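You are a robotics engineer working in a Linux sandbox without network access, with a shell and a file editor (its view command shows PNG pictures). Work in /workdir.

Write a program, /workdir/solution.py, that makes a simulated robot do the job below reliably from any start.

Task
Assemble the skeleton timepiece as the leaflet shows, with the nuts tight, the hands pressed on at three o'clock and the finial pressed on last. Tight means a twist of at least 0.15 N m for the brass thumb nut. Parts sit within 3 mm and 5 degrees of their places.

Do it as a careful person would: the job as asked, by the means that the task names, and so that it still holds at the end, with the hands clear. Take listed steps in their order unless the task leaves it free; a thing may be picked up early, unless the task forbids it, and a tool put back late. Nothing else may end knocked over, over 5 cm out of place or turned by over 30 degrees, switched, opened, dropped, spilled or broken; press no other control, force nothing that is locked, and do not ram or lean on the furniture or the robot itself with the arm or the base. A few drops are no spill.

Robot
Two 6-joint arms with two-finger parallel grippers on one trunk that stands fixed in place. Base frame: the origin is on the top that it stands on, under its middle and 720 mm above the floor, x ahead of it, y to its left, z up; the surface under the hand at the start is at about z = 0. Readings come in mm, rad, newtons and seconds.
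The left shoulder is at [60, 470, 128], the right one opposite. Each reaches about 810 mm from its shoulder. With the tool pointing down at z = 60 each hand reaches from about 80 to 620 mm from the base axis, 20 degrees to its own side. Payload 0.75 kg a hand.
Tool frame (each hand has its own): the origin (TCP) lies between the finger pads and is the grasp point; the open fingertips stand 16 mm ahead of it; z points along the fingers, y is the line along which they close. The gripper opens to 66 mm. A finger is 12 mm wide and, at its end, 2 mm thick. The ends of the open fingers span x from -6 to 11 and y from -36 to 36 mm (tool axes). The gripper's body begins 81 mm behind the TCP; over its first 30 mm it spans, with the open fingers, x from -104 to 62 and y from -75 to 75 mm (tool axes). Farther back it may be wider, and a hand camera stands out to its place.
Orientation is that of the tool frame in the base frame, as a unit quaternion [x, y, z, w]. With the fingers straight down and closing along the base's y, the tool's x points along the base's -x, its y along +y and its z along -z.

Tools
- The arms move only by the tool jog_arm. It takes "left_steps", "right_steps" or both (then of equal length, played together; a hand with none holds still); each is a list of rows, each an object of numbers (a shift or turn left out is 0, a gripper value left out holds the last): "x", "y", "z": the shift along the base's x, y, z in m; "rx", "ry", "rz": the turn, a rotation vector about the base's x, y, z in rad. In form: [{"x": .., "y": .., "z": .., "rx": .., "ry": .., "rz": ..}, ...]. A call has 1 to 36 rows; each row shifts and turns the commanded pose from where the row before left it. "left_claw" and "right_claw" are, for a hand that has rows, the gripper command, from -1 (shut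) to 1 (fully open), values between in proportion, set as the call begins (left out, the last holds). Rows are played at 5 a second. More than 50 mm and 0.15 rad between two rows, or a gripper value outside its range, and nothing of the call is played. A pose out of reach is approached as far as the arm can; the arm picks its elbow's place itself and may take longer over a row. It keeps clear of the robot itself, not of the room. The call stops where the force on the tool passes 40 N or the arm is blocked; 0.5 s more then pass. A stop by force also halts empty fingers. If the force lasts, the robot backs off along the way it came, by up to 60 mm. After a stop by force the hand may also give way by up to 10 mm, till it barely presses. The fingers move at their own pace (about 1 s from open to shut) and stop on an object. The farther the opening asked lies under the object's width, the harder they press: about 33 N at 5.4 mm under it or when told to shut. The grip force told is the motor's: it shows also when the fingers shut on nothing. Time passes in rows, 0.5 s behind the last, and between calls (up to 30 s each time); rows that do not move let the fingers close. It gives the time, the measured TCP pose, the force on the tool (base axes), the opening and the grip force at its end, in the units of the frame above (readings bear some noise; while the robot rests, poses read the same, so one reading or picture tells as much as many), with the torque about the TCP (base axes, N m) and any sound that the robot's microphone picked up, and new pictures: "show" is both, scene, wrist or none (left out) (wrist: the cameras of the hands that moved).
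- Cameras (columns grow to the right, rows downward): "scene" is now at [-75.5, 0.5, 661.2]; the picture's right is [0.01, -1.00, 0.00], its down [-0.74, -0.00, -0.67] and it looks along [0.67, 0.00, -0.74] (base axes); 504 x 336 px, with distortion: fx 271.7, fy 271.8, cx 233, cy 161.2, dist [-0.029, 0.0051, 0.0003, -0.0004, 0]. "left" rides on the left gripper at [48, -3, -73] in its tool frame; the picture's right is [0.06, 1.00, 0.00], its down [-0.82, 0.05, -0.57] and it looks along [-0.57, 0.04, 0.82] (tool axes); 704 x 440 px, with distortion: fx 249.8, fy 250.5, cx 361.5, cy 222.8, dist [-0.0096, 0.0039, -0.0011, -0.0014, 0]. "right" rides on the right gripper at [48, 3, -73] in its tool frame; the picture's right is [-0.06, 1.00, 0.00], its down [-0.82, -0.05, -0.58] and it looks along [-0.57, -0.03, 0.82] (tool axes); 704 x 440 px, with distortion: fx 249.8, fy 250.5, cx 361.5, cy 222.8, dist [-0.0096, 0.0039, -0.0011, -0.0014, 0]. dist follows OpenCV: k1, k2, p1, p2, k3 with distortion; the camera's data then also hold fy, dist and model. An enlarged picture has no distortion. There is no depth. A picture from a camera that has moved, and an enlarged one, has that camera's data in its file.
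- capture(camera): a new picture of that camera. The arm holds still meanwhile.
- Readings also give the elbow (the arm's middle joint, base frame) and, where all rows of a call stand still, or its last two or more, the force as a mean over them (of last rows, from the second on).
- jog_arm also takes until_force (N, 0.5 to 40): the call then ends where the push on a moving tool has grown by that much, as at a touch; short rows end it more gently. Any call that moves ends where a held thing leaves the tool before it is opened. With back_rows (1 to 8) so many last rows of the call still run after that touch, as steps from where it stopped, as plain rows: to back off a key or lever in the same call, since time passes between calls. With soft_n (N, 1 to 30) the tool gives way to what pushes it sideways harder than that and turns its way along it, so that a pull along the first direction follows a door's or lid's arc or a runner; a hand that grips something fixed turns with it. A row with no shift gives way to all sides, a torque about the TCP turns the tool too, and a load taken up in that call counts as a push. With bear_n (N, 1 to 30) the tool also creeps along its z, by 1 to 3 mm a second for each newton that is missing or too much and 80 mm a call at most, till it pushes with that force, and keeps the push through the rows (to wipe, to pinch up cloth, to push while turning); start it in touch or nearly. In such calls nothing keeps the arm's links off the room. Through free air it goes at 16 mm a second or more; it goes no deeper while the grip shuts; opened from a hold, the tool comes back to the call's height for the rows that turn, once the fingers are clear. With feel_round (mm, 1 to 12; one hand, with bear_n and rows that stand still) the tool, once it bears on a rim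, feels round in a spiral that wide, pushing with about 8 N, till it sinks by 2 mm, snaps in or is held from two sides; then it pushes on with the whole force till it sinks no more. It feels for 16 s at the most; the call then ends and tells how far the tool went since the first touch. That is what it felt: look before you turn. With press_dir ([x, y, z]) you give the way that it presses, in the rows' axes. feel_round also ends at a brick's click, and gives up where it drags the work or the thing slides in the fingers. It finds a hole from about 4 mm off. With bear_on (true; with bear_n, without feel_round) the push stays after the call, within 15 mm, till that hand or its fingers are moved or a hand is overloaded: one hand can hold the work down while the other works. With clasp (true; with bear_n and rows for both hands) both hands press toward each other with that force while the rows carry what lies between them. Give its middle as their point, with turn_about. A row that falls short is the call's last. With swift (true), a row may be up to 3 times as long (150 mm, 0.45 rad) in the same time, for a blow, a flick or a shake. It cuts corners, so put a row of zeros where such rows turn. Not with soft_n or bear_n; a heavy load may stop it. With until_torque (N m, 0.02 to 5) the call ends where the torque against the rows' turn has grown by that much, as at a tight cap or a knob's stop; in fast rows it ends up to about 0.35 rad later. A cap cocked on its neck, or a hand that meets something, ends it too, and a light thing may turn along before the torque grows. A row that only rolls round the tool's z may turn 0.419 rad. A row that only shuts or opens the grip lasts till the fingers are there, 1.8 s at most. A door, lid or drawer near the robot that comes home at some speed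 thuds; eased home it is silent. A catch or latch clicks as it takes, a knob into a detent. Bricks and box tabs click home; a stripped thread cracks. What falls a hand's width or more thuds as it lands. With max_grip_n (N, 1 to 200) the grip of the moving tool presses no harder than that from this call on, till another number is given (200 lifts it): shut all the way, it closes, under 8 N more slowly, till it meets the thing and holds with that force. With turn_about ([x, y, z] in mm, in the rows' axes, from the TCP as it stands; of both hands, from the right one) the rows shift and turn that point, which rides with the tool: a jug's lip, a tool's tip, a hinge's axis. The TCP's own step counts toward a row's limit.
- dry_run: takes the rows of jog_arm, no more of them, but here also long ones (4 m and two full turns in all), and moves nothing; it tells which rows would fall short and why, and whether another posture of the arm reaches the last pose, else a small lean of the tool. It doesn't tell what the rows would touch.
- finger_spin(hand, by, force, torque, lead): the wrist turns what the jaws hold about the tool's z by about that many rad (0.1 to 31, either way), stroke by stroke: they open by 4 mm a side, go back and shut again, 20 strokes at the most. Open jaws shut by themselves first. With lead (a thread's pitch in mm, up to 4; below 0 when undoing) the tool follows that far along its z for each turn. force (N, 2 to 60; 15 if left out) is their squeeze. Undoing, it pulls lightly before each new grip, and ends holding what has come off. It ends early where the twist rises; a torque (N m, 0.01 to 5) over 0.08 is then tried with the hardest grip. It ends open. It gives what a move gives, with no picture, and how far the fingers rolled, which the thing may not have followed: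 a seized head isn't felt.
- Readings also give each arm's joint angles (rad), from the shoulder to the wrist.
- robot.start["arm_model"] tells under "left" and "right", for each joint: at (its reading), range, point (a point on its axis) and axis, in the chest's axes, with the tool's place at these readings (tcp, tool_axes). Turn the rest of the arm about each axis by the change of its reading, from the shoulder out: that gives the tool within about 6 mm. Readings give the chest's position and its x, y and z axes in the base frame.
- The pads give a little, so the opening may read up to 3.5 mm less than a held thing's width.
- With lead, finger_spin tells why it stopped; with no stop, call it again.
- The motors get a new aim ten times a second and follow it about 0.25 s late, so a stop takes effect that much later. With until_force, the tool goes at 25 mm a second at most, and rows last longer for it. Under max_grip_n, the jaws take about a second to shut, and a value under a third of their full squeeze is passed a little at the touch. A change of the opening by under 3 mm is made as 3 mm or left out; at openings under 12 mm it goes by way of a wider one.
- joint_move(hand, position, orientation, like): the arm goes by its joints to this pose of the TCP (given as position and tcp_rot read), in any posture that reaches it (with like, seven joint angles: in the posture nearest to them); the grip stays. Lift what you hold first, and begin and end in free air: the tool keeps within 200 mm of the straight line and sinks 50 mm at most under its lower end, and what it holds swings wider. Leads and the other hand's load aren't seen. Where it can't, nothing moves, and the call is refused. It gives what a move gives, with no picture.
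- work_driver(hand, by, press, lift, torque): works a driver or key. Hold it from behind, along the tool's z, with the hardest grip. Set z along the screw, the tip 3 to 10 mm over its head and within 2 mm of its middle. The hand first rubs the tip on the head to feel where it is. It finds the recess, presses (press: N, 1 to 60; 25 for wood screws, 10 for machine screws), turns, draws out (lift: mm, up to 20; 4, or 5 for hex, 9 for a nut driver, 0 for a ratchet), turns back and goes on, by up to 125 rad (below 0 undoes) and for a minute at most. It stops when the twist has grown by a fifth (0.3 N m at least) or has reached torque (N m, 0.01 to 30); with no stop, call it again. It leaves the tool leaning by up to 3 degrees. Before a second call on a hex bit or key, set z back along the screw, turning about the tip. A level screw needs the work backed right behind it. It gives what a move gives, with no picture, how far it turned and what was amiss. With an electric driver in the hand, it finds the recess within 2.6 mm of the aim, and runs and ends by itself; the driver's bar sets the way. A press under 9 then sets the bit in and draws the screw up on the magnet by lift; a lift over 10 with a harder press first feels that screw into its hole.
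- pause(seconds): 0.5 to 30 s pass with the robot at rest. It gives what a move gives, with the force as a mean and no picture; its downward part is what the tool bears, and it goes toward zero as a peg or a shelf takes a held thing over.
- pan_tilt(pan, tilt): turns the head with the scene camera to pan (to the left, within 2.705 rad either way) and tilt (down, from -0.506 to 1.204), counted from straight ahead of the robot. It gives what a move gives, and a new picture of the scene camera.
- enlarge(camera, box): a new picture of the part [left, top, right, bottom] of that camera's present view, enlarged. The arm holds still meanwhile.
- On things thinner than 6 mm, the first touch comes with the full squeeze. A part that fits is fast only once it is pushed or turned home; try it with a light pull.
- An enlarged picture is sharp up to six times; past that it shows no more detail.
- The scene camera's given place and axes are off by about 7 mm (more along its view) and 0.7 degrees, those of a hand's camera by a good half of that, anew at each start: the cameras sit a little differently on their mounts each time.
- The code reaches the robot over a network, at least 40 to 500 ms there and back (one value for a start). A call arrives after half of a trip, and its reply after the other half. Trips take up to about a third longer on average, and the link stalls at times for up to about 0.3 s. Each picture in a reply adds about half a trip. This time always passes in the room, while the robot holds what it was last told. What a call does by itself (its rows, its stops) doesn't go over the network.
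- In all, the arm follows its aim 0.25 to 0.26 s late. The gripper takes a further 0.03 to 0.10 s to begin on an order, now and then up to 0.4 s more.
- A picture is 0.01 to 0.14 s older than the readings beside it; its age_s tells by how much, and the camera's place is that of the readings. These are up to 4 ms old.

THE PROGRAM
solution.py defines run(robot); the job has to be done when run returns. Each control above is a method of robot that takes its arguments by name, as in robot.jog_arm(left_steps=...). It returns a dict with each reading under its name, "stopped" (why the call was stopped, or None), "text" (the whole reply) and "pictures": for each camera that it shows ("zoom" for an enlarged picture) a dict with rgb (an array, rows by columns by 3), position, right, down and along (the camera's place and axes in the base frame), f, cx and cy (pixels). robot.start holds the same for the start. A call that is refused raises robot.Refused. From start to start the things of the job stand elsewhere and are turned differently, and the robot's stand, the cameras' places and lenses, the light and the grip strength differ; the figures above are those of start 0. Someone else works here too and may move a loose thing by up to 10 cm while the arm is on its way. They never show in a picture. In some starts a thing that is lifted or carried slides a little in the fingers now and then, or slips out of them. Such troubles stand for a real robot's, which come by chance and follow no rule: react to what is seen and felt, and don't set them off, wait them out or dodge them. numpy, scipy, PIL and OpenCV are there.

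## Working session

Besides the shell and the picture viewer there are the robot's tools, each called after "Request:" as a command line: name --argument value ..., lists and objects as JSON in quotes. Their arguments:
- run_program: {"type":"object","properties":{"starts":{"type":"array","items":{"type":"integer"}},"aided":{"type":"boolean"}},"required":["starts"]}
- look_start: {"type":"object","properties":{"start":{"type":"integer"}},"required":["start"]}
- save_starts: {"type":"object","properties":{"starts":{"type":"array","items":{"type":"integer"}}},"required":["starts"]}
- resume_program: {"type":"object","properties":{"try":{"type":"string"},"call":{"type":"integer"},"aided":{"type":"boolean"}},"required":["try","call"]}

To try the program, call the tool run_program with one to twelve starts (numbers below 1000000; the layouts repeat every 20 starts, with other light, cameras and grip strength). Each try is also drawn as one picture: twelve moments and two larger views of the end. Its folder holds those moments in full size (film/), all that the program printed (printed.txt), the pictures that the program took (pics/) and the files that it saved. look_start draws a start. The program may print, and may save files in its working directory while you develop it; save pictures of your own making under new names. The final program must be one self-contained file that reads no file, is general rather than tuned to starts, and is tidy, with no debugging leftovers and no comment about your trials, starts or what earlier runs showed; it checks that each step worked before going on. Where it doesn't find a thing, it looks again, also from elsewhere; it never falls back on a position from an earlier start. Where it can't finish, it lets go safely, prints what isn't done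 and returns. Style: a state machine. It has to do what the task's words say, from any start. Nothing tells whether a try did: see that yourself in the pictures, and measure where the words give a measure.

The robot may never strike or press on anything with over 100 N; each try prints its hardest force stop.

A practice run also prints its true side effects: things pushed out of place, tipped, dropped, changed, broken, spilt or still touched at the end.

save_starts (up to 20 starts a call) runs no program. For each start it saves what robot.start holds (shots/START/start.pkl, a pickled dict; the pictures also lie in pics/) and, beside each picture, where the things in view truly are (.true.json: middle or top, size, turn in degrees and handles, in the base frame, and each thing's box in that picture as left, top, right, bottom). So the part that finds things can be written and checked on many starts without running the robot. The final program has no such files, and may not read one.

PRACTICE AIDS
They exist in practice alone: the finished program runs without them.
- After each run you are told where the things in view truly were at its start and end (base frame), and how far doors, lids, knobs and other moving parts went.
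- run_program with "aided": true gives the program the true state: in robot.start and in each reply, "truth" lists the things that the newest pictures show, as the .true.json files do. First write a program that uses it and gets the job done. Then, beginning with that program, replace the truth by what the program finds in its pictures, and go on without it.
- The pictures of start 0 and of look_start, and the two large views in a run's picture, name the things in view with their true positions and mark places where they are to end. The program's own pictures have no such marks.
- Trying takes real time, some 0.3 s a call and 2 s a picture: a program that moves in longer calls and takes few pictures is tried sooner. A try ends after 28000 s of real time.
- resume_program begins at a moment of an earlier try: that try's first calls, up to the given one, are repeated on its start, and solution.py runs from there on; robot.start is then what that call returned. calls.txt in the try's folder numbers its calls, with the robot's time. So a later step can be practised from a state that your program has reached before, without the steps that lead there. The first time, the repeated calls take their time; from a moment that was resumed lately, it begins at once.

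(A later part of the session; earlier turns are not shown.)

```bash
cd /workdir; cat src/f_arm.py src/g_plate.py
```

```text
# -------------------------------------------------------------------- arms

class Mishap(Exception):
    """A step went wrong in a way that can be tried again."""


JOINTS = [0, 1, 3, 4, 5, 6]
JERKS = np.array([1.5, 3, 5, 1, 1, 1.5]) / 1000
STIFFNESS = np.array([43, 265, 227, 10.4, 37, 10.4])
OPEN = 66
TIP = np.array([2.5, 0, 16])
HULL = np.array([TIP] + [(x, y, -81) for x in (-104, 62) for y in (-75, 0, 75)] + [(0, 0, -140), (0, 0, -200)])
HULL_ROOM = np.array([20] + [0] * 6 + [40, 40])


def tool_axes(bearing, lean):
    """The fingers point down, leaning out along a bearing; the camera is on the side behind that bearing."""
    return rot(EZ * bearing) @ rot(EY * (np.pi - lean))


def finger_section(back, opening, side):
    """The four corners of a finger, so far back from its tip (tool frame)."""
    near, far = 7.4 + 0.2 * back + 0.9 * max(back - 52, 0), -2.4 - 0.35 * back
    inner, outer = opening / 2 + 0.1 * back, opening / 2 + 1.6 + 0.46 * back
    return np.array([[x, side * y, TIP[2] - back] for x in (near, far) for y in (inner, outer)])


def finger_edges(opening):
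    lines = []
    for side in (-1, 1):
        tip, back = finger_section(0, opening, side), finger_section(30, opening, side)
        for A, B, n in (tip[1], back[1], 16), (tip[2], back[2], 14), (tip[0], tip[2], 10):
            lines.append((A + 0.06 * (B - A), A + 0.94 * (B - A), n))
    return [Lines(lines)]


class Arm:
    """One arm: its kinematics, its joints' friction, its gripper and its camera.

    Joint angles are those that the motors read; poses are true ones, as far as `errors`
    (six joint offsets, a small turn of the camera and a small shift of the hand) is known.
    """

    def __init__(self, robot, side):
        self.robot, self.side = robot, side
        start, model = robot.start, robot.start["arm_model"][side]
        points = np.array(model["point"])[JOINTS]
        upper = points[2] - points[1]
        self.shoulder = points[1] + start["chest position"]
        self.links = np.linalg.norm([upper, points[4] - points[2], model["tcp"] - points[4]], axis=1)
        self.sign = np.sign(model["axis"][0][2])
        self.knee = np.arctan2(cross(model["axis"][1], EZ) @ upper, upper[2]) - model["at"][1]
        self.range = np.array(model["range"])[JOINTS]
        self.range[2, 0], self.range[3], self.range[4, 0] = self.knee + 0.25, (-1.9, 1.9), 0.2
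        self.errors, self.snapped = np.zeros(12), False
        self.note(start)
        self.lose_aim()
        self.friction = np.array([6, 13, 9, 2, 2.5, 4.5]) / 1000
        self.told_mount = inv(self.forward(self.q)) @ self.told_camera(start["pictures"][side])
        self.mount = self.told_mount
        self.wide = Picture(start["pictures"][side], self.camera())
        self.mat = np.array([85.0, 120.0, 150.0])

    # Kinematics

    def forward(self, q):
        waist = rot(EZ * self.sign * q[0])
        upper, fore = waist @ rot(EY * (q[1] + self.knee)), waist @ rot(EY * (q[1] + q[2]))
        hand = fore @ rot(EZ * self.sign * q[3]) @ rot(EY * q[4]) @ rot(EZ * self.sign * q[5])
        return pose(self.shoulder + np.c_[upper[:, 2], fore[:, 2], hand[:, 2]] @ self.links, hand)

    def inverse(self, T):
        """Joint angles for a pose or an array of poses; out of reach, the arm is stretched."""
        R, (a, b, c) = T[..., :3, :3], self.links
        x, y, z = np.moveaxis(T[..., :3, 3] - c * R[..., 2] - self.shoulder, -1, 0)
        waist = np.arctan2(y, x)
        bend = np.arccos(np.clip((x * x + y * y + z * z - a * a - b * b) / (2 * a * b), -1, 1))
        upper = np.arctan2(np.hypot(x, y), z) - np.arctan2(b * np.sin(bend), a + b * np.cos(bend))
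        M = Rotation.from_euler("ZY", np.stack([waist, upper + bend], -1)).inv().as_matrix() @ R
        return np.stack([self.sign * waist, upper - self.knee, bend + self.knee,
                         self.sign * np.arctan2(M[..., 1, 2], M[..., 0, 2]), np.arccos(np.clip(M[..., 2, 2], -1, 1)),
                         self.sign * np.arctan2(M[..., 2, 1], -M[..., 2, 0])], -1)

    def joints(self, T):
        return self.inverse(T @ pose(-self.errors[9:])) - self.errors[:6]

    def leeway(self, T):
        """How far the joints are from their limits at a pose (negative: out of reach)."""
        q = self.joints(T)
        return np.minimum(q - self.range[:, 0], self.range[:, 1] - q).min(-1)

    def crowding(self, T):
        """By how many mm the hand comes too near the robot's trunk or the arm's own foot, at a pose or an array of poses."""
        X = placed(T, HULL)
        trunk, foot = np.hypot(X[..., 0], X[..., 1]) - HULL_ROOM, np.linalg.norm(X - self.shoulder * [1, 1, 0], axis=-1)
        return np.maximum(np.maximum(95 - trunk, 160 - foot).max(-1), 0)

    def reachable(self, T):
        """The pose itself or, if that is out of reach, the nearest one with the hand leaning about its fingertips."""
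        if self.leeway(T) > 0:
            return T
        tip = apply(T, TIP)
        across = unit(cross(EZ, tip - self.shoulder))
        poses = np.array([moved(T, np.r_[across * lean, 0, 0, 0], tip) for lean in sorted(np.arange(-0.7, 0.7, 0.02), key=abs)])
        able = self.leeway(poses) > 0
        if not able.any():
            raise Mishap("the way is out of reach")
        return poses[able.argmax()]

    def tool(self, q=None):
        return self.forward((self.q if q is None else q) + self.errors[:6]) @ pose(self.errors[9:])

    def camera(self, errors=None):
        errors = self.errors if errors is None else errors
        return self.forward(self.q + errors[:6]) @ moved(self.mount, errors[6:], TIP)

    def bearing(self, point):
        return heading(point - self.shoulder)

    # Moving

    def ask(self, control, **arguments):
        try:
            reply = getattr(self.robot, control)(**arguments)
        except self.robot.Refused as refusal:
            raise Mishap(f"{control} was refused: {refusal}") from refusal
        self.snapped |= "snap" in (reply.get("heard") or "")
        return reply

    def note(self, reply):
        side = self.side
        self.q = self.inverse(pose(reply[side + "_position"], Rotation.from_quat(reply[side + "_tcp_rot"]).as_matrix()))
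        self.opening = reply[side + "_grip_width"]
        self.force, self.torque = np.array(reply[side + "_wrist_force"]), np.array(reply[side + "_torque"])
        self.stopped, self.text = reply["stopped"], reply["text"]

    def command(self, aims, opening=None, **options):
        """Sends the motors' aim through these joint angles."""
        rows, before = [], self.forward(self.aim)
        for aim in aims:
            after = self.forward(aim)
            step = np.r_[(after[:3, 3] - before[:3, 3]) / 1000, rotvec(after[:3, :3] @ before[:3, :3].T)]
            n = int(max(np.linalg.norm(step[:3]) / 0.049, np.linalg.norm(step[3:]) / 0.149) / (3 if options.get("swift") else 1)) + 1
            rows += [dict(zip(("x", "y", "z", "rx", "ry", "rz"), map(float, step / n)))] * n
            before = after
        if opening is not None:
            options[self.side + "_claw"] = float(np.clip(2 * opening / OPEN - 1, -1, 1))
        self.aim = aims[-1]
        for first in range(0, len(rows), 36):
            self.note(self.ask("jog_arm", **{self.side + "_steps": rows[first:first + 36]}, **options))
            if self.stopped or "out of reach" in self.text:
                self.lose_aim()
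                if self.stopped and "until_torque" in options:
                    return
                raise Mishap(self.stopped or "the arm fell short of its way")

    def lose_aim(self):
        """After the robot has moved its aim by itself, takes it to be where the arm is."""
        self.aim, self.due, self.sure, self.way = self.q.copy(), self.q.copy(), False, np.zeros(6)

    def fix_aim(self):
        """In free air, sets the motors' aim to a known pose."""
        T = self.forward(self.aim)
        self.note(self.ask("joint_move", hand=self.side, position=T[:3, 3].tolist(), like=np.insert(self.aim, 2, 0).tolist(),
                           orientation=Rotation.from_matrix(T[:3, :3]).as_quat().tolist()))
        self.due, self.sure, self.way = self.q.copy(), True, np.zeros(6)

    def play(self, q):
        """How far each joint trails its aim; the shoulder's friction grows with its load."""
        wrist = self.forward(q) @ pose(-self.links[2] * EZ)
        return self.friction * [1, 0.42 + np.hypot(*(wrist[:3, 3] - self.shoulder)[:2]) / 900, 1, 1, 1, 1]

    def follow(self, path, opening=None, touching=False, **options):
        """Moves the joints through a path. A joint that turns back is first led across its friction.

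        A joint that stays still is relieved of its strain, so that it doesn't creep.
        The path begins where the joints are or, when `touching` something, where they would be without it.
        """
        aims, aim, q = [], self.aim, self.due if touching else self.q
        moving = np.abs(path - q).max(0) > 1e-9
        for goal in path:
            step = goal - q
            step[(np.abs(step) < 0.0007) & (step * self.way <= 0)] = 0
            way = moving * np.where(step == 0, self.way, np.sign(step))
            aim, q, self.way = aim + step + (way - self.way) * self.play(goal), q + step, way
            aims.append(aim)
        self.due = q
        self.command(aims, opening, **options)

    def line(self, start, end, pace=45):
        """Joint angles along a straight move, `pace` mm or less to a row."""
        shift, twist = end[:3, 3] - start[:3, 3], rotvec(end[:3, :3] @ start[:3, :3].T)
        n = int(max(np.linalg.norm(shift) / pace, np.linalg.norm(twist) / 0.13)) + 1
        poses = [pose(start[:3, 3] + s * shift, rot(s * twist) @ start[:3, :3]) for s in np.arange(1, n + 1) / n]
        return [self.joints(self.reachable(T)) for T in poses]

    def arc(self, start, end):
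        """Joint angles along an even move of all joints."""
        coarse = np.array([self.forward(q) for q in np.linspace(start, end, 9)])
        length = np.linalg.norm(np.diff(coarse[:, :3, 3], axis=0), axis=1).max() * 8
        twist = max(np.linalg.norm(rotvec(B[:3, :3] @ A[:3, :3].T)) for A, B in zip(coarse, coarse[1:])) * 8
        return list(np.linspace(start, end, int(max(length / 46, twist / 0.14)) + 2)[1:])

    def travel(self, T, opening=None):
        """Swings the arm to a pose, never lower on the way than a straight line would be."""
        if np.abs(self.aim - self.q).max() > 0.06:
            trace('!! aim lost', self.aim - self.q)  #dev
            self.lose_aim()
        if not self.sure:
            self.fix_aim()
        path = self.arc(self.q, self.joints(self.reachable(T)))
        poses = np.array([self.tool(q) for q in path])
        poses[:, 2, 3] = np.maximum(poses[:, 2, 3], np.linspace(self.tool()[2, 3], T[2, 3], len(path) + 1)[1:])
        self.follow([high if leeway > 0 else q for q, high, leeway in zip(path, self.joints(poses), self.leeway(poses))], opening)

    def glide(self, T, pace=45, opening=None):
        self.follow(self.line(self.tool(), T, pace), opening)

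    def steer(self, T, points, slack=1.0, gain=1.0):
        """A short move that brings some points of the tool to where pose T has them, in height within the slack.

        The big joints move in jerks, so they are left still where the others can make up for them.
        """
        def error(q):
            tool = self.tool(q)
            miss = (apply(tool, points) - apply(T, points)) / [0.2, 0.2, slack]
            return np.r_[miss.ravel(), rotvec(tool @ inv(T)) / [0.005, 0.005, 0.012]]

        goal = self.joints(T)
        J = np.stack([error(goal + 1e-4 * e) / 1e-4 for e in np.eye(6)], 1)
        risk, plans = ((J * JERKS) ** 2).sum(0), []
        for still in product((False, True), repeat=6):
            still, miss = np.array(still), self.q - goal
            miss[~still] = np.linalg.lstsq(J[:, ~still], -J[:, still] @ miss[still], rcond=None)[0]
            plans.append((((J @ miss) ** 2).sum() + risk[~still].sum(), goal + miss))
        self.inch(self.q, self.q + gain * (min(plans, key=lambda plan: plan[0])[1] - self.q))

    def sink(self, depth, point, touching=False):
        """Lowers a point of the tool by the shoulder alone, which keeps it closely in line."""
        start, shoulder = self.due if touching else self.q, np.eye(6)[1]
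        rate = (apply(self.tool(start), point) - apply(self.tool(start + 1e-4 * shoulder), point))[2] / 1e-4
        self.inch(start, start + shoulder * depth / rate, touching)

    def inch(self, start, end, touching=False):
        rows = int(np.linalg.norm((self.tool(start) - self.tool(end))[:3, 3]) / 5) + 2
        self.follow(list(np.linspace(start, end, rows)[1:]) + [end], touching=touching)

    def stir(self, size=1.0, harder=0.005):
        """Circles the fingertips in a widening spiral, pressing down a little harder."""
        s = np.linspace(0, 1, 19)[1:]
        radius, phase = size * (0.35 + 0.65 * s), 6 * np.pi * s
        shifts = np.c_[0 * s, harder * s, 0 * s, 0.022 * radius * np.sin(phase), 0.014 * radius * np.cos(phase), 0 * s]
        rest = shifts[-1] * np.eye(6)[1]
        self.due = self.due + rest
        self.command(list(self.aim + shifts) + [self.aim + rest])

    def wiggle(self, radius):
        """Works the whole hand round a small level circle."""
        shifts = np.vstack([ring(radius, 0, 8), ring(radius, 0, 8)[:2], np.zeros((2, 3))])
        self.follow([self.joints(pose(shift) @ self.tool(self.due)) for shift in shifts], touching=True)

    def push(self, force, point):
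        """Strains the joints so that a point of the tool presses straight down harder by so many newtons.

        It eases off at the end, so that nothing gives way between two calls, when no sound is told.
        """
        rates = np.array([apply(self.tool(self.q + 1e-4 * e) - self.tool(), point)[2] for e in np.eye(6)]) / 1e-4
        strain = -rates / 1000 / STIFFNESS
        self.due = self.due + force * strain
        self.command([self.aim + (force + extra) * strain for extra in (0, 3, 3, 3, 3, 3, 0)])

    def load(self):
        """How hard the tool bears down. The elbow's friction shows as a force that is mostly level, and is taken out."""
        return self.force[2] - 0.3 * self.force[:2] @ unit((self.tool()[:3, 3] - self.shoulder)[:2])

    def relax(self):
        """Takes the strain out of the joints, so that the hand stays put when it lets go."""
        self.follow([self.q, self.q], touching=True)

    def set_fingers(self, opening, **options):
        self.command([self.aim], opening, **options)

    def gauge_friction(self):
        """Rocks all joints to and fro, and takes their friction from how far they trail."""
        here, lags = self.aim, []
        for way in (1, -1, 1, -1):
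            self.command([here - way * 0.035] * 2 + [here - way * 0.02, here - way * 0.01, here, here])
            lags.append(way * (here - self.q))
        found = np.clip(np.mean(lags, axis=0) * self.friction / self.play(here), 0.001, 0.025)
        self.friction = self.friction + [0.75, 0.75, 0.35, 0.5, 0.3, 0.6] * (found - self.friction)
        self.way = -np.ones(6)
        trace('friction', self.friction * 1000)  #dev

    # Seeing

    @staticmethod
    def told_camera(data):
        return pose(data["position"], square_up(np.c_[data["right"], data["down"], data["along"]]))

    def picture(self, X=None, masked=True):
        """A new picture: the whole view, or an enlargement that takes in the points X."""
        if X is None:
            data = self.ask("capture", camera=self.side)["pictures"][self.side]
        else:
            data = self.ask("enlarge", camera=self.side, box=self.box(X))["pictures"]["zoom"]
        self.q = self.inverse(self.told_camera(data) @ inv(self.told_mount))
        picture = Picture(data, self.camera())
        if masked:
            self.mask_fingers(picture)
        if X is None:
            mat = mat_colour(picture)
            self.mat = self.mat if mat is None else mat
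        return picture

    def box(self, X):
        self.wide.camera, size = self.camera(), self.wide.size
        uv = np.clip(self.wide.project(X), 0, size)
        span = np.ceil(size * np.clip((np.ptp(uv, axis=0) / size).max(), 1 / 6, 1)).astype(int)
        corner = np.clip((uv.min(0) + uv.max(0) - span) / 2, 0, size - span).astype(int)
        return [int(v) for v in np.r_[corner, corner + span]]

    def mask_fingers(self, picture):
        for side in (-1, 1):
            for backs in (-0.6, 50), (50, 72):
                sections = np.vstack([finger_section(back, self.opening - 0.8, side) for back in backs])
                sections += [[0.7, 0, 0], [0.7, 1.2 * side, 0], [-0.7, 0, 0], [-0.7, 1.2 * side, 0]] * 2
                picture.block(apply(self.tool(), sections))

    def find_mount(self):
        """Finds where the camera truly sits, from the fingertips' outline at two openings."""
        views = []
        for opening in (24, OPEN):
            self.set_fingers(opening)
            span = TIP + [[x, y, 0] for x in (-28, 22) for y in (-self.opening / 2 - 22, self.opening / 2 + 22)]
            views.append((self.picture(apply(self.tool(), span), masked=False), self.opening))
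        tool, prior = self.tool(), stiffness(0.001, 8)
        toward = unit(apply(tool, TIP) - self.camera()[:3, 3])
        guesses = [pose(toward * depth) @ tool for depth in np.arange(-12, 12.1, 1.5)]
        fits = [seek_edges(picture, finger_edges(opening), guesses, TIP, prior, 12) for picture, opening in views]
        if min(fit.support for fit in fits) < 0.5:
            raise Mishap("the fingertips were not made out")
        weights = [fit.information[3:, 3:] for fit in fits]
        tip = np.linalg.solve(sum(weights), sum(w @ fit.pivot for w, fit in zip(weights, fits)))
        self.mount = pose(TIP - apply(inv(tool), tip)) @ self.mount

    def viewpoint(self, point, distance, bearing, lean, slant):
        """The tool's pose from which the camera sees a point at a slant to the fingers."""
        R = tool_axes(bearing, lean)
        return pose(point - R @ (self.mount[:3, 3] + distance * rot(-slant * EY) @ EZ), R)


# ------------------------------------------------- the plate and calibration

PLATE_MARKS = PLATE_BODY[1:] + PLATE_POSTS


def seek_plate(picture, mat, shape, near, reach):
    """Looks for the plate in a wide picture, within reach of a pose; gives its fit or None."""
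    plan, T = Plan(picture, mat, near[:3, 3], reach + 190, 0.35), near
    for reach, step in (reach, 0.12), (20, 0.03):
        area, T = max((plan.match(PLATE, T @ turn(EZ * k * step), reach) for k in range(-4, 5)), key=lambda m: m[0])
    if area < 9000:
        return None
    scale = picture.scale(T[:3, 3])
    reaches = np.round(np.array([12, 12, 9, 6, 4, 3]) * scale) + 1
    fit = fit_edges([picture], PLATE_BODY[:1], T, np.zeros(3), stiffness(0.05, 15), reaches)
    guesses = [fit.T @ pose(shift) for shift in np.vstack([np.zeros(3), 5 * np.eye(3), -5 * np.eye(3)])]
    fit = max((fit_edges([picture], PLATE_BODY[:1] + shape, T, np.zeros(3), stiffness(0.05, 10), (6, 5, 4, 3, 3, 2)) for T in guesses),
              key=lambda fit: fit.support)
    return fit if fit.support > 0.6 else None


class Tracker:
    """Follows the plate, with what is mounted on it, through one arm's pictures taken near one post."""

    def __init__(self, arm, shape, T, tip):
        self.arm, self.shape, self.T, self.tip = arm, shape, T, tip
        self.doubt, self.tool = np.linalg.inv(stiffness(0.02, 4)), None

    def update(self, picture, screens):
        tool = self.arm.tool()
        gone = 0 if self.tool is None else np.linalg.norm((tool - self.tool)[:3, 3]) + 60 * np.linalg.norm(rotvec(tool @ inv(self.tool)))
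        doubt = self.doubt + np.linalg.inv(stiffness(0.004, 0.5 + 0.025 * gone))
        reach = min(3 * np.sqrt(doubt.diagonal()[3:].max()), 12)
        away = unit(apply(self.T, self.tip) - picture.eye)
        guesses = [pose(away * depth) @ self.T for depth in (np.arange(-7, 8, 3.5) if reach > 6 else [0])]
        fit = seek_edges(picture, self.shape, guesses, self.tip, np.linalg.inv(doubt), reach, screens, 3, self.T)
        trace('plate', fit.support, fit.count, apply(fit.T, self.tip) - apply(self.T, self.tip), np.degrees(rotvec(fit.T))) if fit.support < 0.6 or np.abs(apply(fit.T, self.tip) - apply(self.T, self.tip)).max() > 0.8 else 0; mark((PLATE, fit.T))  #dev
        if fit.support > 0.42:
            self.T, self.tool, self.doubt = fit.T, tool, np.linalg.inv(np.linalg.inv(doubt) + fit.information / 3)
        return fit.support > 0.42


class Calibration:
    """Learns the arms' errors and the plate's place from views of the plate (a Kalman filter)."""

    def __init__(self, arms):
        self.arms = arms
        self.x = np.zeros(3 + 12 * len(arms))
        self.P = np.diag(np.r_[500, 500, 1, np.tile([0.03, 0.02, 0.02, 0.05, 0.03, 0.05] + [0.007] * 3 + [1.2] * 3, len(arms))] ** 2)

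    @staticmethod
    def plate_at(x):
        return pose([x[0], x[1], PLATE_LEVEL], rot(EZ * x[2]))

    def forget_plate(self):
        self.P[:3], self.P[:, :3] = 0, 0
        self.P[:3, :3] = np.diag([500.0, 500, 1]) ** 2

    def share(self, arm):
        first = 3 + 12 * self.arms.index(arm)
        return slice(first, first + 12)

    def learn(self, arm, fit):
        """Takes in a fit of the plate in the arm's latest picture; gives the plate's pose."""
        seen, pivot, own = inv(arm.camera()) @ fit.T, apply(inv(fit.T), fit.pivot), self.share(arm)

        def misfit(x):
            T, plate = arm.camera(x[own]) @ seen, self.plate_at(x)
            return np.r_[rotvec(T[:3, :3] @ plate[:3, :3].T), apply(T, pivot) - apply(plate, pivot)]

        x = self.x
        for _ in range(4):
            r = misfit(x)
            H = np.stack([(misfit(x + 1e-5 * e) - r) / 1e-5 for e in np.eye(len(x))], 1)
            jitter = H[:, own][:, :6] * [0.002, 0.002, 0.002, 0.004, 0.003, 0.008]
            noise = 2 * np.linalg.inv(fit.information + stiffness(1, 300)) + jitter @ jitter.T
            gain = self.P @ H.T @ np.linalg.inv(H @ self.P @ H.T + noise)
            x = self.x - gain @ (r + H @ (self.x - x))
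        self.x, self.P = x, self.P - gain @ H @ self.P
        for each in self.arms:
            each.errors = x[self.share(each)]
        return self.plate_at(x)
```

```bash
cd /workdir; cat src/h_scene.py src/i_grasp.py
```

```text
# ------------------------------------------------------------------- scene

BENCH, BENCH_HALF, BENCH_DENSITY = np.array([400.0, 0, 12]), np.array([320, 560]), 0.7
CARRY_HEIGHT, MAT_BEVEL = 150, 2.5


def bench_plan(picture, mat):
    return Plan(picture, mat, BENCH, BENCH_HALF, BENCH_DENSITY)


def signed_distance(mask):
    out, within = (cv2.distanceTransform(m.astype(np.uint8), cv2.DIST_L2, 5) for m in (~mask, mask))
    return np.minimum(out, 1000) / BENCH_DENSITY - np.minimum(within, 1000) / BENCH_DENSITY


class Scene:
    """What is known to be on the bench: the plate, the parts, the mat, and low or bulky clutter."""

    def __init__(self):
        self.plate = Thing(PLATE, pose([400, 0, PLATE_LEVEL]))
        self.parts, self.tried_grips = [], []
        self.maps, self.mat_back = None, 525

    def things(self, without=None):
        return [thing for thing in [self.plate] + self.parts if thing is not without]

    def screens(self, point, reach, without=None):
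        return [(thing.kind.solids, thing.T) for thing in self.things(without)
                if np.linalg.norm(thing.middle - point) < reach + thing.kind.radius]

    def assembly(self):
        """The shape of the plate with what is mounted on it."""
        return PLATE_MARKS + [Mounted(part.kind.solids, inv(self.plate.T) @ part.T) for part in self.parts if part.mounted]

    def move_plate(self, T):
        shift = T @ inv(self.plate.T)
        for thing in [self.plate] + [part for part in self.parts if part.mounted]:
            thing.T = shift @ thing.T

    def accounts_for(self, picture, point):
        """Whether a known part is seen at a point."""
        return any(picture.covers(apply(part.T, part.kind.corners), point, 4) for part in self.parts)

    def map_clutter(self, views):
        """Marks what no view shows as ground and no known thing accounts for."""
        blue = ground = low = strange = False
        for picture, mat in views:
            plan = bench_plan(picture, mat)
            near, unknown = plan.within(430), ~plan.covered(self.things())
            blue, ground = blue | plan.blue & near, ground | (plan.ground > 0.7) & near
            low = low | (plan.small() > 0.5) & unknown & near
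            strange = strange | (plan.strange() > 0.5) & unknown
        blue = cv2.morphologyEx(blue.astype(np.uint8), cv2.MORPH_OPEN, np.ones((15, 15), np.uint8))
        mat = cv2.fillConvexPoly(np.zeros_like(blue), cv2.boxPoints(cv2.minAreaRect(cv2.findNonZero(blue))).astype(np.int32), 1)
        covered = np.zeros_like(blue)
        cv2.fillConvexPoly(covered, cv2.convexHull(self.cells(apply(self.plate.T, PLATE.corners))), 1)
        masks = mat > 0, low & ~ground, bulky(strange & ~ground & (covered == 0), BENCH_DENSITY)
        self.maps = np.dstack([signed_distance(mask) for mask in masks]) - [MAT_BEVEL, 0, 0]
        self.mat_back = plan.points[mat > 0][:, 0].max()

    def add(self, part):
        """Notes a part. What was taken for clutter in its place is the part itself."""
        self.parts.append(part)
        if self.maps is not None:
            footprint = np.zeros(self.maps.shape[:2], np.uint8)
            cv2.fillConvexPoly(footprint, cv2.convexHull(self.cells(apply(part.T, part.kind.corners))), 1)
            self.maps[..., 1] = signed_distance((self.maps[..., 1] < 0) & ~grown(footprint, 7 * BENCH_DENSITY))

    @staticmethod
    def cells(X):
        cells = (np.clip(X[..., :2] - BENCH[:2], -BENCH_HALF, BENCH_HALF - 3) + BENCH_HALF) * BENCH_DENSITY
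        return np.round(cells).astype(np.int32)

    def aside(self, X):
        """How far points are, seen from above, from the mat, from low clutter and from bulky things."""
        if self.maps is None:
            return np.zeros(len(X)), np.full(len(X), 100.0), self.mat_back + 10 - X[:, 0]
        cells = self.cells(X)
        return self.maps[cells[:, 1], cells[:, 0]].T

    def free_places(self, part):
        """The roomiest level place for a part in each of some stretches of the bench."""
        X = np.array([[x, y, 35.0] for x in range(190, 500, 10) for y in range(-300, 300, 10)])
        mat, low, bulk = self.aside(X)
        gaps = [thing.kind.distance(apply(inv(thing.T), X - EZ * 15)) for thing in self.things(part)]
        room = np.minimum.reduce(gaps + [low + 8, bulk - 20, np.abs(mat) + 14]) - min(part.kind.radius, 30)
        X[:, 2], merit = np.where(mat < 0, MAT, TABLE), np.minimum(room, 30) - 0.02 * np.abs(X[:, 0] - 300) - 5 * (mat > 0)
        stretches = [np.flatnonzero((X[:, 1] >= y) & (X[:, 1] < y + 120) & (room > 10)) for y in range(-300, 300, 120)]
        return [X[stretch[merit[stretch].argmax()]] for stretch in stretches if len(stretch)]

    def distances(self, X, without=None):
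        """How far each point is from everything (up to 25 mm), and how far from bulky things if they stand upright.

        Bulky things rise behind the mat at least as steeply as the leaflet. Height over the mat
        or the table counts for more than other distances, as it is known better.
        """
        flat = X.reshape(-1, 3)
        z, (mat, low, bulk) = flat[:, 2], self.aside(flat)
        d = np.minimum.reduce([2.4 * (z - TABLE), outside(mat, 2.4 * (z - MAT), -999, 0), outside(low, z, -99, 24),
                               np.maximum(bulk - 8, 0.57 * z - 0.82 * (flat[:, 0] - self.mat_back - 8))])
        for thing in self.things(without):
            corners = apply(thing.T, thing.kind.corners)
            near = np.flatnonzero(z < corners[:, 2].max() + 25)
            near = near[((flat[near, :2] > corners.min(0)[:2] - 25) & (flat[near, :2] < corners.max(0)[:2] + 25)).all(1)]
            d[near] = np.minimum(d[near], thing.kind.distance(apply(inv(thing.T), flat[near])))
        return np.stack([np.minimum(d, 25), outside(bulk - 8, z, -99, 93)]).reshape(2, *X.shape[:-1])


@lru_cache(64)
def hand_points(opening):
    """Points on the fingers and the gripper's body (tool frame), and the extra room that each needs."""
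    points, room = [], []
    for back in (0, 3, 7, 12, 18, 25, 33, 42, 52, 62):
        for side in (-1, 1):
            a, b, c, d = finger_section(back, opening, side)
            rim = [a, b, c, d, (a + c) / 2, (b + d) / 2] + [(a + b) / 2, (c + d) / 2, (3 * b + d) / 4, (b + 3 * d) / 4] * (back > 20)
            points += rim
            room += [0.06 * back] * len(rim)
    body = [(x, y, -81) for x in np.linspace(-104, 62, 10) for y in np.linspace(-75, 75, 9)]
    body += [(x, y, z) for z in (-100, -125) for x in (-104, 70) for y in np.linspace(-75, 75, 9)]
    body += [(x, y, -68) for x in (38, 62) for y in (-22, 0, 22)]
    return np.vstack([points, body]), np.r_[room, [9] * len(body)]


# ------------------------------------------------------------ grasp planning

PAD = TIP - 4 * EZ
SPINS = np.array([turn(EZ * a) for a in rad(np.arange(0, 360, 11.25))])
# Round parts lie in the fingers like octagons: they stay as they are only at every fourth spin.
UNSTEADINESS = np.tile([12, 7, 0, 7], 8)
NEVER = 1000.0


class Hold:
    """A way of holding a part: the tool's pose in the part's frame, closing along y."""

    def __init__(self, kind, band, pitch, height, aside=0):
        radius, low, high = band
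        self.kind, self.pitch, self.width = kind, pitch, 2 * radius
        self.opening, self.least = min(OPEN, self.width + 13), 0.92 * self.width - 3.5
        self.T = pose(EZ * height, tool_axes(0, pitch)) @ pose(-PAD - aside * EX)
        x, _, z = apply(inv(self.T), np.outer(np.arange(low + 0.25, high, 0.5), EZ)).T
        back = TIP[2] - z
        self.contact = 0.5 * ((back > 1) & (back < 24) & (x > -1 - 0.35 * back) & (x < 6 + 0.2 * back)).sum()
        self.cost = 12 * np.exp(-self.contact / 4) + 1.5 * abs(aside)

    @cached_property
    def spin_costs(self):
        """What it costs, for each of the SPINS, that the fingers come near the rest of the part or may turn it."""
        kind = self.kind
        if kind is BRIDGE:
            return np.where(SPINS[:, 1, 0] < -0.999, 0, NEVER)
        others = [solid for solid in kind.solids if isinstance(solid, Slab) or solid.r0 > self.width / 2 + 0.6]
        fingers = np.vstack([hand_points(self.width)[0], hand_points(self.opening)[0]])
        X = placed((SPINS if kind.keyed else SPINS[:1]) @ self.T, fingers)
        gap = np.minimum.reduce([solid.distance(X).min(-1) for solid in others] + [np.full(len(X), 9)])
        return np.where(gap < 1, NEVER, np.maximum(3.5 - gap, 0) ** 2) + UNSTEADINESS * kind.keyed


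@lru_cache(None)
def holds(kind, upright):
    """The ways of holding a kind of part. One that is tiny or tipped over may also be held near the fingers' edge."""
    found = []
    for band in kind.bands[:1] if upright else kind.bands:
        radius, low, high = band
        heights = np.linspace(low + 1, high - 1, int(np.clip((high - low) / 2.2, 4, 7 if upright else 5)))
        asides = (0, -2.2, 2.2) if kind.height < 15 and radius < 7 or not upright else (0,)
        found += [Hold(kind, band, *way) for way in product(rad(np.arange(-170, 181, 10)), heights, asides)]
    return [hold for hold in found if hold.contact >= 3 and hold.spin_costs.min() < NEVER]


def pose_costs(arm, scene, poses, opening, lift, without):
    """How awkward and how cramped each pose of the tool is, coming down to it from `lift` mm above."""
    costs = np.full(len(poses), NEVER)
    lean = np.arccos(-np.clip(poses[:, 2, 2], -1, 1))
    leeway = np.minimum(arm.leeway(poses), arm.leeway(raised(poses, lift)))
    able = np.flatnonzero((lean < rad(62)) & (leeway > 0.08))
    if len(able):
        X, room = hand_points(opening)
        hand = placed(poses[able], X)
        tips = np.concatenate([hand[:, :36] + EZ * z for z in (10, 22, 36)], axis=1)
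        gaps = np.minimum((scene.distances(hand, without) - room).min(2), scene.distances(tips, without).min(2))
        sure, possible = 0.25 * np.maximum(6 - gaps, 0) ** 2 + 8 * np.maximum(1 - gaps, 0)
        costs[able] = (sure + np.minimum(possible, 28) + 4 * lean[able] ** 2 + 30 * np.maximum(0.35 - leeway[able], 0) ** 2
                       + 0.15 * np.abs(arm.joints(poses[able])[:, 5]) + 0.02 * arm.crowding(poses[able]) ** 2)
    return costs


class Move:
    """A planned move of one part: the tool's pose in the part's frame, and where the part is to go."""

    def __init__(self, cost, arm, part, hold=None, flip=None, grip=None, goal=None):
        self.cost, self.arm, self.part, self.hold, self.flip, self.grip, self.goal = cost, arm, part, hold, flip, grip, goal
        self.final = False


class Planner:
    """Finds the best way for one arm to take up a part and to put it down elsewhere."""

    def __init__(self, arm, scene, part, T):
        self.arm, self.scene, self.part = arm, scene, part
        self.picks, kind = [], part.kind
        flips = [np.eye(4)] + [pose(2 * kind.centre, rot(EX * np.pi))] * kind.reversible
        for hold in holds(kind, bool(T[2, 2] > 0.94 or kind.reversible and T[2, 2] < -0.94)):
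            for flip in flips:
                poses = T @ flip @ SPINS @ hold.T
                if poses[:, 2, 2].min() < -0.45:
                    costs = hold.cost + hold.spin_costs + 25 * poses[:, 2, 1] ** 2 * (abs(T[2, 2]) < 0.5)
                    for tried in scene.tried_grips:
                        costs += 30 * np.exp(-((poses - tried)[:, :3] ** 2).sum(1) @ [1.5, 1.5, 1.5, 1 / 600])
                    able = costs < NEVER
                    costs[able] += pose_costs(arm, scene, poses[able], hold.opening, 60, part)
                    if costs.min() < NEVER:
                        self.picks.append((hold, flip, costs))
        self.picks.sort(key=lambda pick: pick[2].min())

    def best(self, goals, lift, keyed, spin_costs=0, limit=NEVER):
        """The best move to one of these poses of the part, if it costs less than a limit; if keyed, goal k goes with spin k."""
        best = Move(NEVER, self.arm, self.part)
        for hold, flip, picks in self.picks:
            if picks.min() >= min(best.cost, limit):
                break
            picks = picks + spin_costs
            puts = pose_costs(self.arm, self.scene, goals @ hold.T, min(OPEN, hold.width + 8), lift, self.part)
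            i, j = ((picks + puts).argmin(),) * 2 if keyed else (picks.argmin(), puts.argmin())
            if picks[i] + puts[j] < best.cost:
                best = Move(picks[i] + puts[j], self.arm, self.part, hold, flip, SPINS[i] @ hold.T, goals[j] @ inv(SPINS[i]))
        return best

    def to_seat(self, step):
        """A clock hand is held with its pointer toward the camera, where the fingers don't hide it."""
        facing = -SPINS[:, 0, 0]
        unseen = np.where(facing > 0.6, 16 * (1 - facing), NEVER) * (step.kind in (HOUR, MINUTE))
        move = self.best(self.scene.plate.T @ step.seat @ SPINS, step.travel + step.mouth[2] + 20, step.kind.keyed, unseen)
        move.final = True
        return move


def lying(kind, place, tilt):
    """The poses, one for each of the SPINS, in which a part rests on a place at a tilt about its y."""
    R = rot(EY * tilt)
    return pose(place) @ SPINS @ pose(EZ * -((kind.core - kind.centre) @ R[2]).min() - R @ kind.centre, R)


def cheapest(moves):
    return min(moves, key=lambda move: move.cost)


def plan_move(arms, scene, part, step, relays):
    """The best move for a part: to its seat, or to a free place from where that is easier.

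    There it is stood upright if possible, else turned part of the way. Each relay so far makes another less welcome.
    """
    kind, planners = part.kind, [Planner(arm, scene, part, part.T) for arm in arms]
    best = cheapest(planner.to_seat(step) for planner in planners)
    if best.cost < 14 or kind is BRIDGE:
        return best
    places, total = scene.free_places(part), best.cost - 8 - 3 * relays
    goals = [lying(kind, place, 0)[0] @ turn(rotvec(scene.plate.T @ step.seat)) @ SPINS for place in places]
    moves = [cheapest(planner.best(poses, 30, keyed, 0, total) for planner in planners) for poses in goals for keyed in {False, kind.keyed}]
    for move in sorted(moves, key=lambda move: move.cost):
        if move.cost < total - 2:
            onward = min(Planner(arm, scene, part, move.goal).to_seat(step).cost for arm in arms)
            if move.cost + onward < total:
                best, total = move, move.cost + onward
    now = np.arccos(abs(part.T[2, 2]) if kind.reversible else np.clip(part.T[2, 2], -1, 1))
    for (tilt, rest, fall), way in product(kind.ways_to_lay(), (1, -1)):
        extra = 22 + 10 * rest + 1.2 * fall + (15 + 20 * relays) * (rest > now - 0.4)
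        if 0 < tilt < now + 0.4 and places and extra < total - 8:
            goals, up = np.concatenate([lying(kind, place, way * tilt)[::2] for place in places]), rot(EY * way * tilt)[2]
            sticking_out = (kind.core @ up).min() - (kind.corners @ SPINS[:, :3, :3] @ up).min(1)
            move = cheapest(planner.best(goals, 30, False, 8 * np.maximum(sticking_out - 1, 0), total - extra) for planner in planners)
            if move.cost + extra < total:
                best, total = move, move.cost + extra
    return best
```

```bash
cd /workdir; cat src/k_handle.py
```

```text
# ----------------------------------------------------------- handling a part

SEATED = 2.2


def surroundings(T, kind, margin):
    """Points round a part, for an enlarged picture to take in."""
    return (apply(T, kind.corners)[:, None] + margin * np.vstack([np.eye(3), -np.eye(3)])).reshape(-1, 3)


class Handling:
    """One arm carrying out one planned move of a part."""

    def __init__(self, scout, move):
        self.scout, self.scene = scout, scout.scene
        self.arm, self.part, self.kind, self.hold, self.goal = move.arm, move.part, move.part.kind, move.hold, move.goal
        self.part.T = self.part.T @ move.flip
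        self.grip = self.planned_grip = move.grip
        self.final = move.final
        self.genuine = self.holding = self.on_post = self.tight = self.arm.snapped = False
        self.origin = self.part.T
        self.plate = self.scene.plate

    def aloft(self, T, height=CARRY_HEIGHT):
        """A pose of the tool, raised till neither it nor the part could meet anything."""
        lowest = min(apply(T @ inv(self.grip), self.kind.corners)[:, 2].min(), apply(T, TIP)[2])
        return raised(T, max(height - lowest, 0))

    # Taking up

    def find_part(self, reach):
        """Finds the lying part anew, from where the hand is."""
        part = self.part
        picture = self.arm.picture(surroundings(part.T, self.kind, reach + 4))
        flat = abs(part.T[2, 2]) > 0.999
        fit = refine(picture, self.kind, part.T, self.scene.screens(part.middle, 60, part), reach, 0.01 if flat else 0.06, reach / 2, 0.7)
        trace('find', fit.support, fit.T[:3, 3], fit.T[:3, 3] - part.T[:3, 3], np.degrees(angle(fit.T[:3, 2], EZ))); mark((self.kind, fit.T))  #dev
        if fit.support < 0.45 * self.kind.plainness:
            return False
        part.T = turn_dial(picture, self.kind, fit.T)
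        return True

    def backed(self, T, lift):
        """A pose of the tool, so many mm higher. From a tipped wheel it backs out along the fingers, to clear the disc."""
        return T @ pose(EZ * lift / min(T[2, 2], -0.45)) if self.kind.sprawling and abs(self.part.T[2, 2]) < 0.94 else raised(T, lift)

    def reach_for(self, grip=None):
        """Brings the open fingers round the part, as planned or for another grip."""
        arm, part = self.arm, self.part
        self.grip = self.planned_grip if grip is None else grip
        tip = apply(part.T @ self.grip, TIP)[2]
        lift = apply(part.T, self.kind.corners)[:, 2].max() + 8 - tip
        self.scout.travel(arm, self.aloft(self.backed(part.T @ self.grip, lift)), self.hold.opening)
        for higher, reach in (max(80 - tip, 40) - lift, 14), (0, 4):
            arm.glide(raised(self.backed(part.T @ self.grip, lift), higher))
            if not self.find_part(reach):
                raise Mishap("it is not where it was")
        self.genuine = True
        for lift, tolerance in (lift - 3, 1.5), (2, 1.5), (0, 1.1):
            self.home_in(lift, tolerance)

    def home_in(self, lift, tolerance):
        """Steers the pads to so many mm above their place on the part."""
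        arm, T = self.arm, self.backed(self.part.T @ self.grip, lift)
        for gain in (1, 0.7, 0.6, 0.6, 0):
            miss = apply(arm.tool(), PAD) - apply(T, PAD)
            aside = np.hypot(*miss[:2])
            trace('  reach', lift, gain, miss, arm.load()) if gain < 0.65 else 0  #dev
            if aside < tolerance and abs(miss[2]) < max(tolerance, 1.1 + lift / 2):
                return
            if miss[2] > 3 and (gain == 0 and lift < 3 or arm.load() > 10):
                raise Mishap("the fingers were stopped on their way down")
            if 0 < gain < 1 and aside < tolerance + 0.5 and abs(miss[2]) > 2:
                arm.sink(miss[2], PAD)
            elif gain:
                arm.steer(T, PAD, 0.4 + lift / 6, gain)

    def shut(self, max_grip_n=200):
        arm = self.arm
        held = inv(arm.tool()) @ self.part.T
        arm.set_fingers(0, max_grip_n=max_grip_n)
        trace('shut', arm.opening, self.hold.width, (inv(self.part.T @ self.grip) @ arm.tool())[:3, 3], arm.force)  #dev
        if not self.hold.least < arm.opening < self.hold.width + 2.5:
            self.genuine = False
            raise Mishap("the fingers did not close on the part")
        self.grip = inv(pose(-EY * apply(held @ self.grip, PAD)[1]) @ held)
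        self.holding = True

    def lift(self):
        arm, self.origin = self.arm, self.part.T
        arm.follow(arm.line(arm.tool(), raised(arm.tool(), 30), 12) + arm.line(raised(arm.tool(), 30), self.aloft(arm.tool())))
        self.see_held(arm.picture(surroundings(arm.tool() @ inv(self.grip), self.kind, 8)))

    def see_held(self, picture, screens=()):
        """Finds how the part sits in the fingers. Unless it is plainly as it was, it is sought more widely."""
        tool = self.arm.tool()
        T, pad = tool @ inv(self.grip), apply(tool, PAD)
        axis, closing, away = T[:3, 2], tool[:3, 1], unit(pad - picture.eye)
        axes, rolls, fits = square_up(np.c_[cross(closing, axis), closing, axis]), self.kind in (ANCHOR, HOUR, MINUTE), []
        for spread in (1, 3):
            prior = stiffness([0.03, 0.05 * spread, 0.04 * spread ** rolls], [1.5 * spread, 1, 1.5 * spread], axes)
            steps = np.arange(-spread, spread + 1)
            guesses = [moved(T, np.r_[0.06 * i * closing + 0.09 * k * axis, 1.8 * j * away], pad)
                       for i, j, k in product(steps, steps, steps if rolls else [0]) if abs(i) + abs(j) + abs(k) <= 2 * spread]
            fit = seek_edges(picture, self.kind.solids, guesses, apply(self.grip, PAD), prior, 2 * spread, screens, 2 * spread, T)
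            fits.append((fit.support - 0.04 * spread, fit))
            if fit.support > 0.72 * self.kind.plainness:
                break
        fit = max(fits, key=lambda item: item[0])[1]
        change = inv(tool) @ fit.T @ inv(T) @ tool  #dev
        trace('held', fit.support, 'pad', apply(change, PAD) - PAD, 'turn', np.degrees(rotvec(change)), 'opening', self.arm.opening) if fit.support < 0.7 or np.abs(apply(change, PAD) - PAD).max() > 0.5 or np.abs(rotvec(change)).max() > 0.02 else 0; mark((self.kind, fit.T))  #dev
        if fit.support < 0.35 * self.kind.plainness:
            raise Mishap("the part is not seen in the fingers")
        self.part.T = turn_dial(picture, self.kind, fit.T)
        self.grip = inv(self.part.T) @ tool

    # Putting on a post

    def over(self, step, gap):
        """The tool's pose that holds the part's mouth so far above the post's tip."""
        return pose(self.bias) @ self.goal @ pose(EZ * (step.travel + gap)) @ self.grip

    def see_plate(self, picture):
        before = self.plate.T
        if not self.plate.update(picture, [(self.kind.solids, self.part.T)]):
            raise Mishap("the plate is not where it was")
        self.goal = self.plate.T @ inv(before) @ self.goal

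    def sight(self, step, span=50):
        """Sees plate and part in one picture, and notes where the part's mouth is from the post's tip."""
        arm = self.arm
        self.part.T = arm.tool() @ inv(self.grip)
        posts = apply(self.plate.T, [step.tip, self.plate.tip])
        picture = arm.picture(np.vstack([posts[0] + ring(span, -25, 8), posts[1] + ring(20, 0, 8),
                                         apply(self.part.T, np.vstack([step.mouth + ring(30, 15, 8), self.kind.corners]))]))
        self.see_held(picture, [(self.plate.shape, self.plate.T)])
        self.see_plate(picture)
        self.offset = apply(inv(self.plate.T), apply(self.part.T, step.mouth) - self.bias) - step.tip
        trace('offset', self.offset, 'tilt', np.degrees(rotvec(inv(self.goal) @ self.part.T)), arm.force)  #dev

    def track(self, step):
        """Begins to follow the plate, from where the scene has it."""
        self.goal = self.scene.plate.T @ inv(self.plate.T) @ self.goal
        self.plate, self.bias = Tracker(self.arm, self.scene.assembly(), self.scene.plate.T, step.tip), np.zeros(3)

    def align(self, step):
        arm = self.arm
        self.track(step)
        self.scout.travel(arm, self.aloft(self.over(step, 25)))
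        arm.glide(self.over(step, 22))
        self.sight(step, 200)
        arm.glide(self.over(step, 7), 8)
        self.sight(step)

    def hover(self, step, mouths, aside):
        """Brings the mouth into line with the post, a little above it."""
        for tolerance, gain in zip((0.5, 0.6, 0.7, 0.8, 1, 1.2, 1.5), (1, 0.7, 0.6, 0.6, 0.6, 0.6, 0.6)):
            tolerance = max(tolerance, np.linalg.norm(aside) / 3.5)
            if not 1.5 < self.offset[2] < 11:
                self.arm.sink(self.offset[2] - 6, PAD)
            elif np.hypot(*(self.offset - aside)[:2]) > tolerance:
                self.arm.steer(pose(aside) @ self.over(step, np.clip(self.offset[2], 4, 8)), mouths, 2.5, gain)
            else:
                return
            self.sight(step)

    def tap(self, step, mouths, aside):
        self.hover(step, mouths, aside)
        self.arm.sink(self.offset[2] + 9, PAD)
        self.sight(step)

    def back_off(self, step, trust):
        """Lifts the part off the post's tip. Where it was stopped tells how deep in the picture the tip truly is."""
        ray = apply(self.plate.T, step.tip) - self.arm.camera()[:3, 3]
        if abs(self.offset[2]) < 3.5:
            self.bias = self.bias + trust * self.offset[2] * ray / ray[2]
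        trace('blocked; bias', self.bias)  #dev
        self.arm.sink(-17, PAD, True)
        self.sight(step)

    def engage(self, step, mouths):
        """Taps the part onto the tip of a post. One that goes on only a little way first feels how high the tip is."""
        if step.bite < 3:
            self.tap(step, mouths, 4.3 * self.arm.tool()[:3, 1] * [1, 1, 0])
            self.back_off(step, 1)
        for aside in np.vstack([np.zeros((3, 3)), ring(1.3, 0, 4)]):
            self.tap(step, mouths, aside)
            if self.offset[2] > -step.bite:
                trace('stir')  #dev
                self.arm.stir()
                self.sight(step)
            if self.offset[2] < -step.bite:
                return
            self.back_off(step, 0.7 * (step.bite > 3))
        raise Mishap("the part did not go on its post")

    def slide_down(self, step, gap):
        arm = self.arm
        arm.follow(arm.line(arm.tool(arm.due), self.over(step, gap), 6), touching=True)
        self.sight(step)

    def insert(self, step):
        mouths = [apply(inv(self.grip), step.mouth)]
        self.engage(step, mouths)
        if self.kind is BRIDGE:
            self.slide_down(BRIDGE_END, 6)
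            self.engage(BRIDGE_END, mouths + [apply(inv(self.grip), BRIDGE_END.mouth)])
        self.on_post = True

    def seat(self, step):
        """Slides the part down to its seat. Where it hangs on the way, it is worked round till it drops."""
        if self.kind.keyed and self.kind is not BRIDGE and self.offset[2] + step.travel > 9:
            self.slide_down(step, 8 - step.travel)
            self.point(step)
        self.slide_down(step, (1.5 if step.fixing == "PRESS" else 0.5) - step.travel)
        self.point(step)
        for radius in (0, 1.5, 2.5, 3.5):
            gap = self.offset[2] + step.travel
            if gap < 3:
                break
            self.arm.sink(min(gap, 3), PAD, True)
            if radius:
                self.arm.wiggle(radius)
            self.sight(step)

    def misturn(self, step):
        """How far the held part is turned on its post and, if it is to be pressed on, cocked; zero where that is slight."""
        pressed, keyed = step.fixing == "PRESS", self.kind.keyed and self.kind is not BRIDGE
        error = rotvec(self.arm.tool() @ inv(self.grip) @ inv(self.goal)) * [pressed, pressed, keyed]
        return error * (np.abs(error) > rad([4.5, 4.5, 1.2]))

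    def point(self, step):
        """Turns the held part on its post till it is straight. A clock hand is looked at closely for that."""
        arm = self.arm
        for _ in range(4):
            if self.kind in (HOUR, MINUTE):
                self.grip = turn(-EZ * rotvec(inv(self.part.T) @ self.see_seated(step).T)[2]) @ self.grip
            if arm.snapped or not self.misturn(step).any():
                return
            T = moved(arm.tool(arm.due), np.r_[-0.85 * self.misturn(step), 0, 0, 0], apply(self.goal, step.mouth))
            arm.follow([arm.joints(arm.reachable(T))] * 2, touching=True)
            self.sight(step)

    def bear_down(self, step, point):
        """Presses harder each time, till the part snaps home, the fingers slide or the arm can do no more.

        The finial cocks easily, so it is worked round under the load.
        """
        arm = self.arm
        top = apply(arm.tool(), point)[2]
        with suppress(Mishap):
            for _ in range(12):
                if arm.snapped or apply(arm.tool(), point)[2] < top - 6 or arm.load() > 22:
                    return
                arm.push(5 if arm.load() < 2 else 3, point)
                trace('  push', _, 'sunk', top - apply(arm.tool(), point)[2], 'load', arm.load(), arm.force, _tr(_NAMES[self.kind.name]))  #dev
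                if self.kind is FINIAL and arm.load() > 6 and not arm.snapped:
                    arm.stir(0.6, 0)
                    trace('  stirred', 'sunk', top - apply(arm.tool(), point)[2], 'load', arm.load(), arm.force, _tr(_NAMES[self.kind.name]))  #dev
                if self.holding and not arm.snapped and (self.misturn(step).any() or apply(arm.tool(), point)[2] < top - 4):
                    self.sight(step)
                    self.point(step)

    def press(self, step):
        self.seat(step)
        self.bear_down(step, apply(inv(self.grip), step.mouth))

    def tamp(self, step):
        """Presses on top of the free part with the fingertips, which straddle the pin if that stands out."""
        arm = self.arm
        self.withdraw()
        leans = rad([0, 10, 20, 30])
        grips = np.array([pose(EZ * (self.kind.height + 3), tool_axes(0, lean)) @ pose(-TIP - EX * min(20 * lean, 4)) for lean in leans])
        grips = (SPINS[:, None] @ grips).reshape(-1, 4, 4)
        costs = pose_costs(arm, self.scene, self.goal @ grips, self.hold.opening, 40, self.part) + 20 * np.tile(leans, len(SPINS))
        costs += 4 * np.linalg.norm(grips[:, :3, 0] - self.planned_grip[:3, 0], axis=1)
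        self.reach_for(grips[costs.argmin()])
        corner = apply(inv(self.grip), EZ * (self.kind.height + 3))
        arm.set_fingers(0 if self.kind is FINIAL else 4.8)
        arm.sink(apply(inv(self.part.T) @ arm.tool(), corner)[2] - self.kind.height + 1, corner)
        trace('tamp', np.degrees(angle(self.grip[:3, 2], -EZ)), apply(inv(self.part.T) @ arm.tool(), corner), _tr(_NAMES[self.kind.name]))  #dev
        self.bear_down(step, corner)
        arm.relax()
        arm.sink(-8, corner)
        arm.set_fingers(self.hold.opening)

    def let_go(self):
        arm = self.arm
        with suppress(Mishap):
            arm.relax()
        arm.set_fingers(min(OPEN, self.hold.width + 8), max_grip_n=200)
        self.holding = False
        arm.glide(self.backed(arm.tool(), 25), 12)

    def see_seated(self, step):
        """Finds how high the part sits on its post and which way it points; gives its fit."""
        picture = self.arm.picture(surroundings(self.goal, self.kind, 25))
        self.part.T = self.part.T if self.holding else self.goal
        self.see_plate(picture)
        post, keyed = apply(self.plate.T, step.tip), self.kind in (ANCHOR, HOUR, MINUTE)
        guesses = [moved(self.goal, np.r_[EZ * yaw, EZ * height], post)
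                   for height in np.arange(-2, 15, 2) for yaw in np.arange(-3 * keyed, 3 * keyed + 1) * 0.09]
        prior, screens = stiffness([0.02, 0.02, 0.1], [1, 1, 3]), [(self.plate.shape, self.plate.T)]
        fit = seek_edges(picture, self.kind.solids, guesses, self.kind.centre, prior, 1.5, screens, 4)
        if keyed:
            guesses = [fit.T @ turn(EZ * yaw) for yaw in np.arange(-4, 5) * 0.035]
            fit = max((fit_edges([picture], self.kind.solids, T, self.kind.centre, prior, (3, 2, 2), screens) for T in guesses),
                      key=lambda fit: fit.support)
        fit.T = turn_dial(picture, self.kind, fit.T)
        trace('check', fit.support, (inv(self.goal) @ fit.T)[:3, 3], np.degrees(rotvec(inv(self.goal) @ fit.T)), _tr(_NAMES.get(self.kind.name, self.kind.name), self.goal[:3, 3])); mark((self.kind, fit.T))  #dev
        return fit

    def inspect(self, step, near):
        """How far the free part is above its seat, and how far it points aside.

        It is seen from where the hand is, if that is near, else from the side.
        """
        looks = []
        for bearing in [None] * (near and self.kind is not BRIDGE) + [0, 0.7 * self.arm.sign]:
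            if bearing is not None:
                self.withdraw()
                self.scout.view(self.arm, apply(self.goal, self.kind.centre), 215, bearing, rad(30), rad(20))
            fit = self.see_seated(step)
            error, support = inv(self.goal) @ fit.T, fit.support / self.kind.plainness
            looks.append((support - 0.15 * (error[2, 3] > SEATED), fit.T, error[2, 3], abs(rotvec(error)[2]) * self.kind.keyed))
            if support > 0.5 and (error[2, 3] < SEATED or bearing is not None or step.fixing != "SEAT"):
                break
        merit, self.part.T, gap, askew = max(looks, key=lambda look: look[0])
        if merit < 0.33:
            self.on_post = False
            raise Mishap("the part is not seen on its post")
        return gap, askew

    def plate_has_strayed(self):
        posts = [[*post, STUD_TOP] for post in STUDS]
        return np.linalg.norm(apply(self.plate.T, posts) - apply(self.scene.plate.T, posts), axis=1).max() > 6

    # Putting on the bench

    def lay_down(self):
        arm = self.arm
        self.scout.travel(arm, self.aloft(self.goal @ self.grip))
        arm.glide(raised(self.goal @ self.grip, 25))
        self.see_held(arm.picture(surroundings(arm.tool() @ inv(self.grip), self.kind, 8)))
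        for lift in (8, -2):
            arm.steer(raised(self.goal @ self.grip, lift), PAD)
        self.part.T = self.goal
        self.let_go()

    def withdraw(self):
        """Lifts the hand straight up, clear of everything."""
        arm = self.arm
        for height in (CARRY_HEIGHT, CARRY_HEIGHT - 15, CARRY_HEIGHT - 30):
            T = self.aloft(arm.tool(), height) if self.holding else raised(arm.tool(), max(height - apply(arm.tool(), TIP)[2], 0))
            if arm.leeway(T) > 0:
                break
        arm.glide(T)
```

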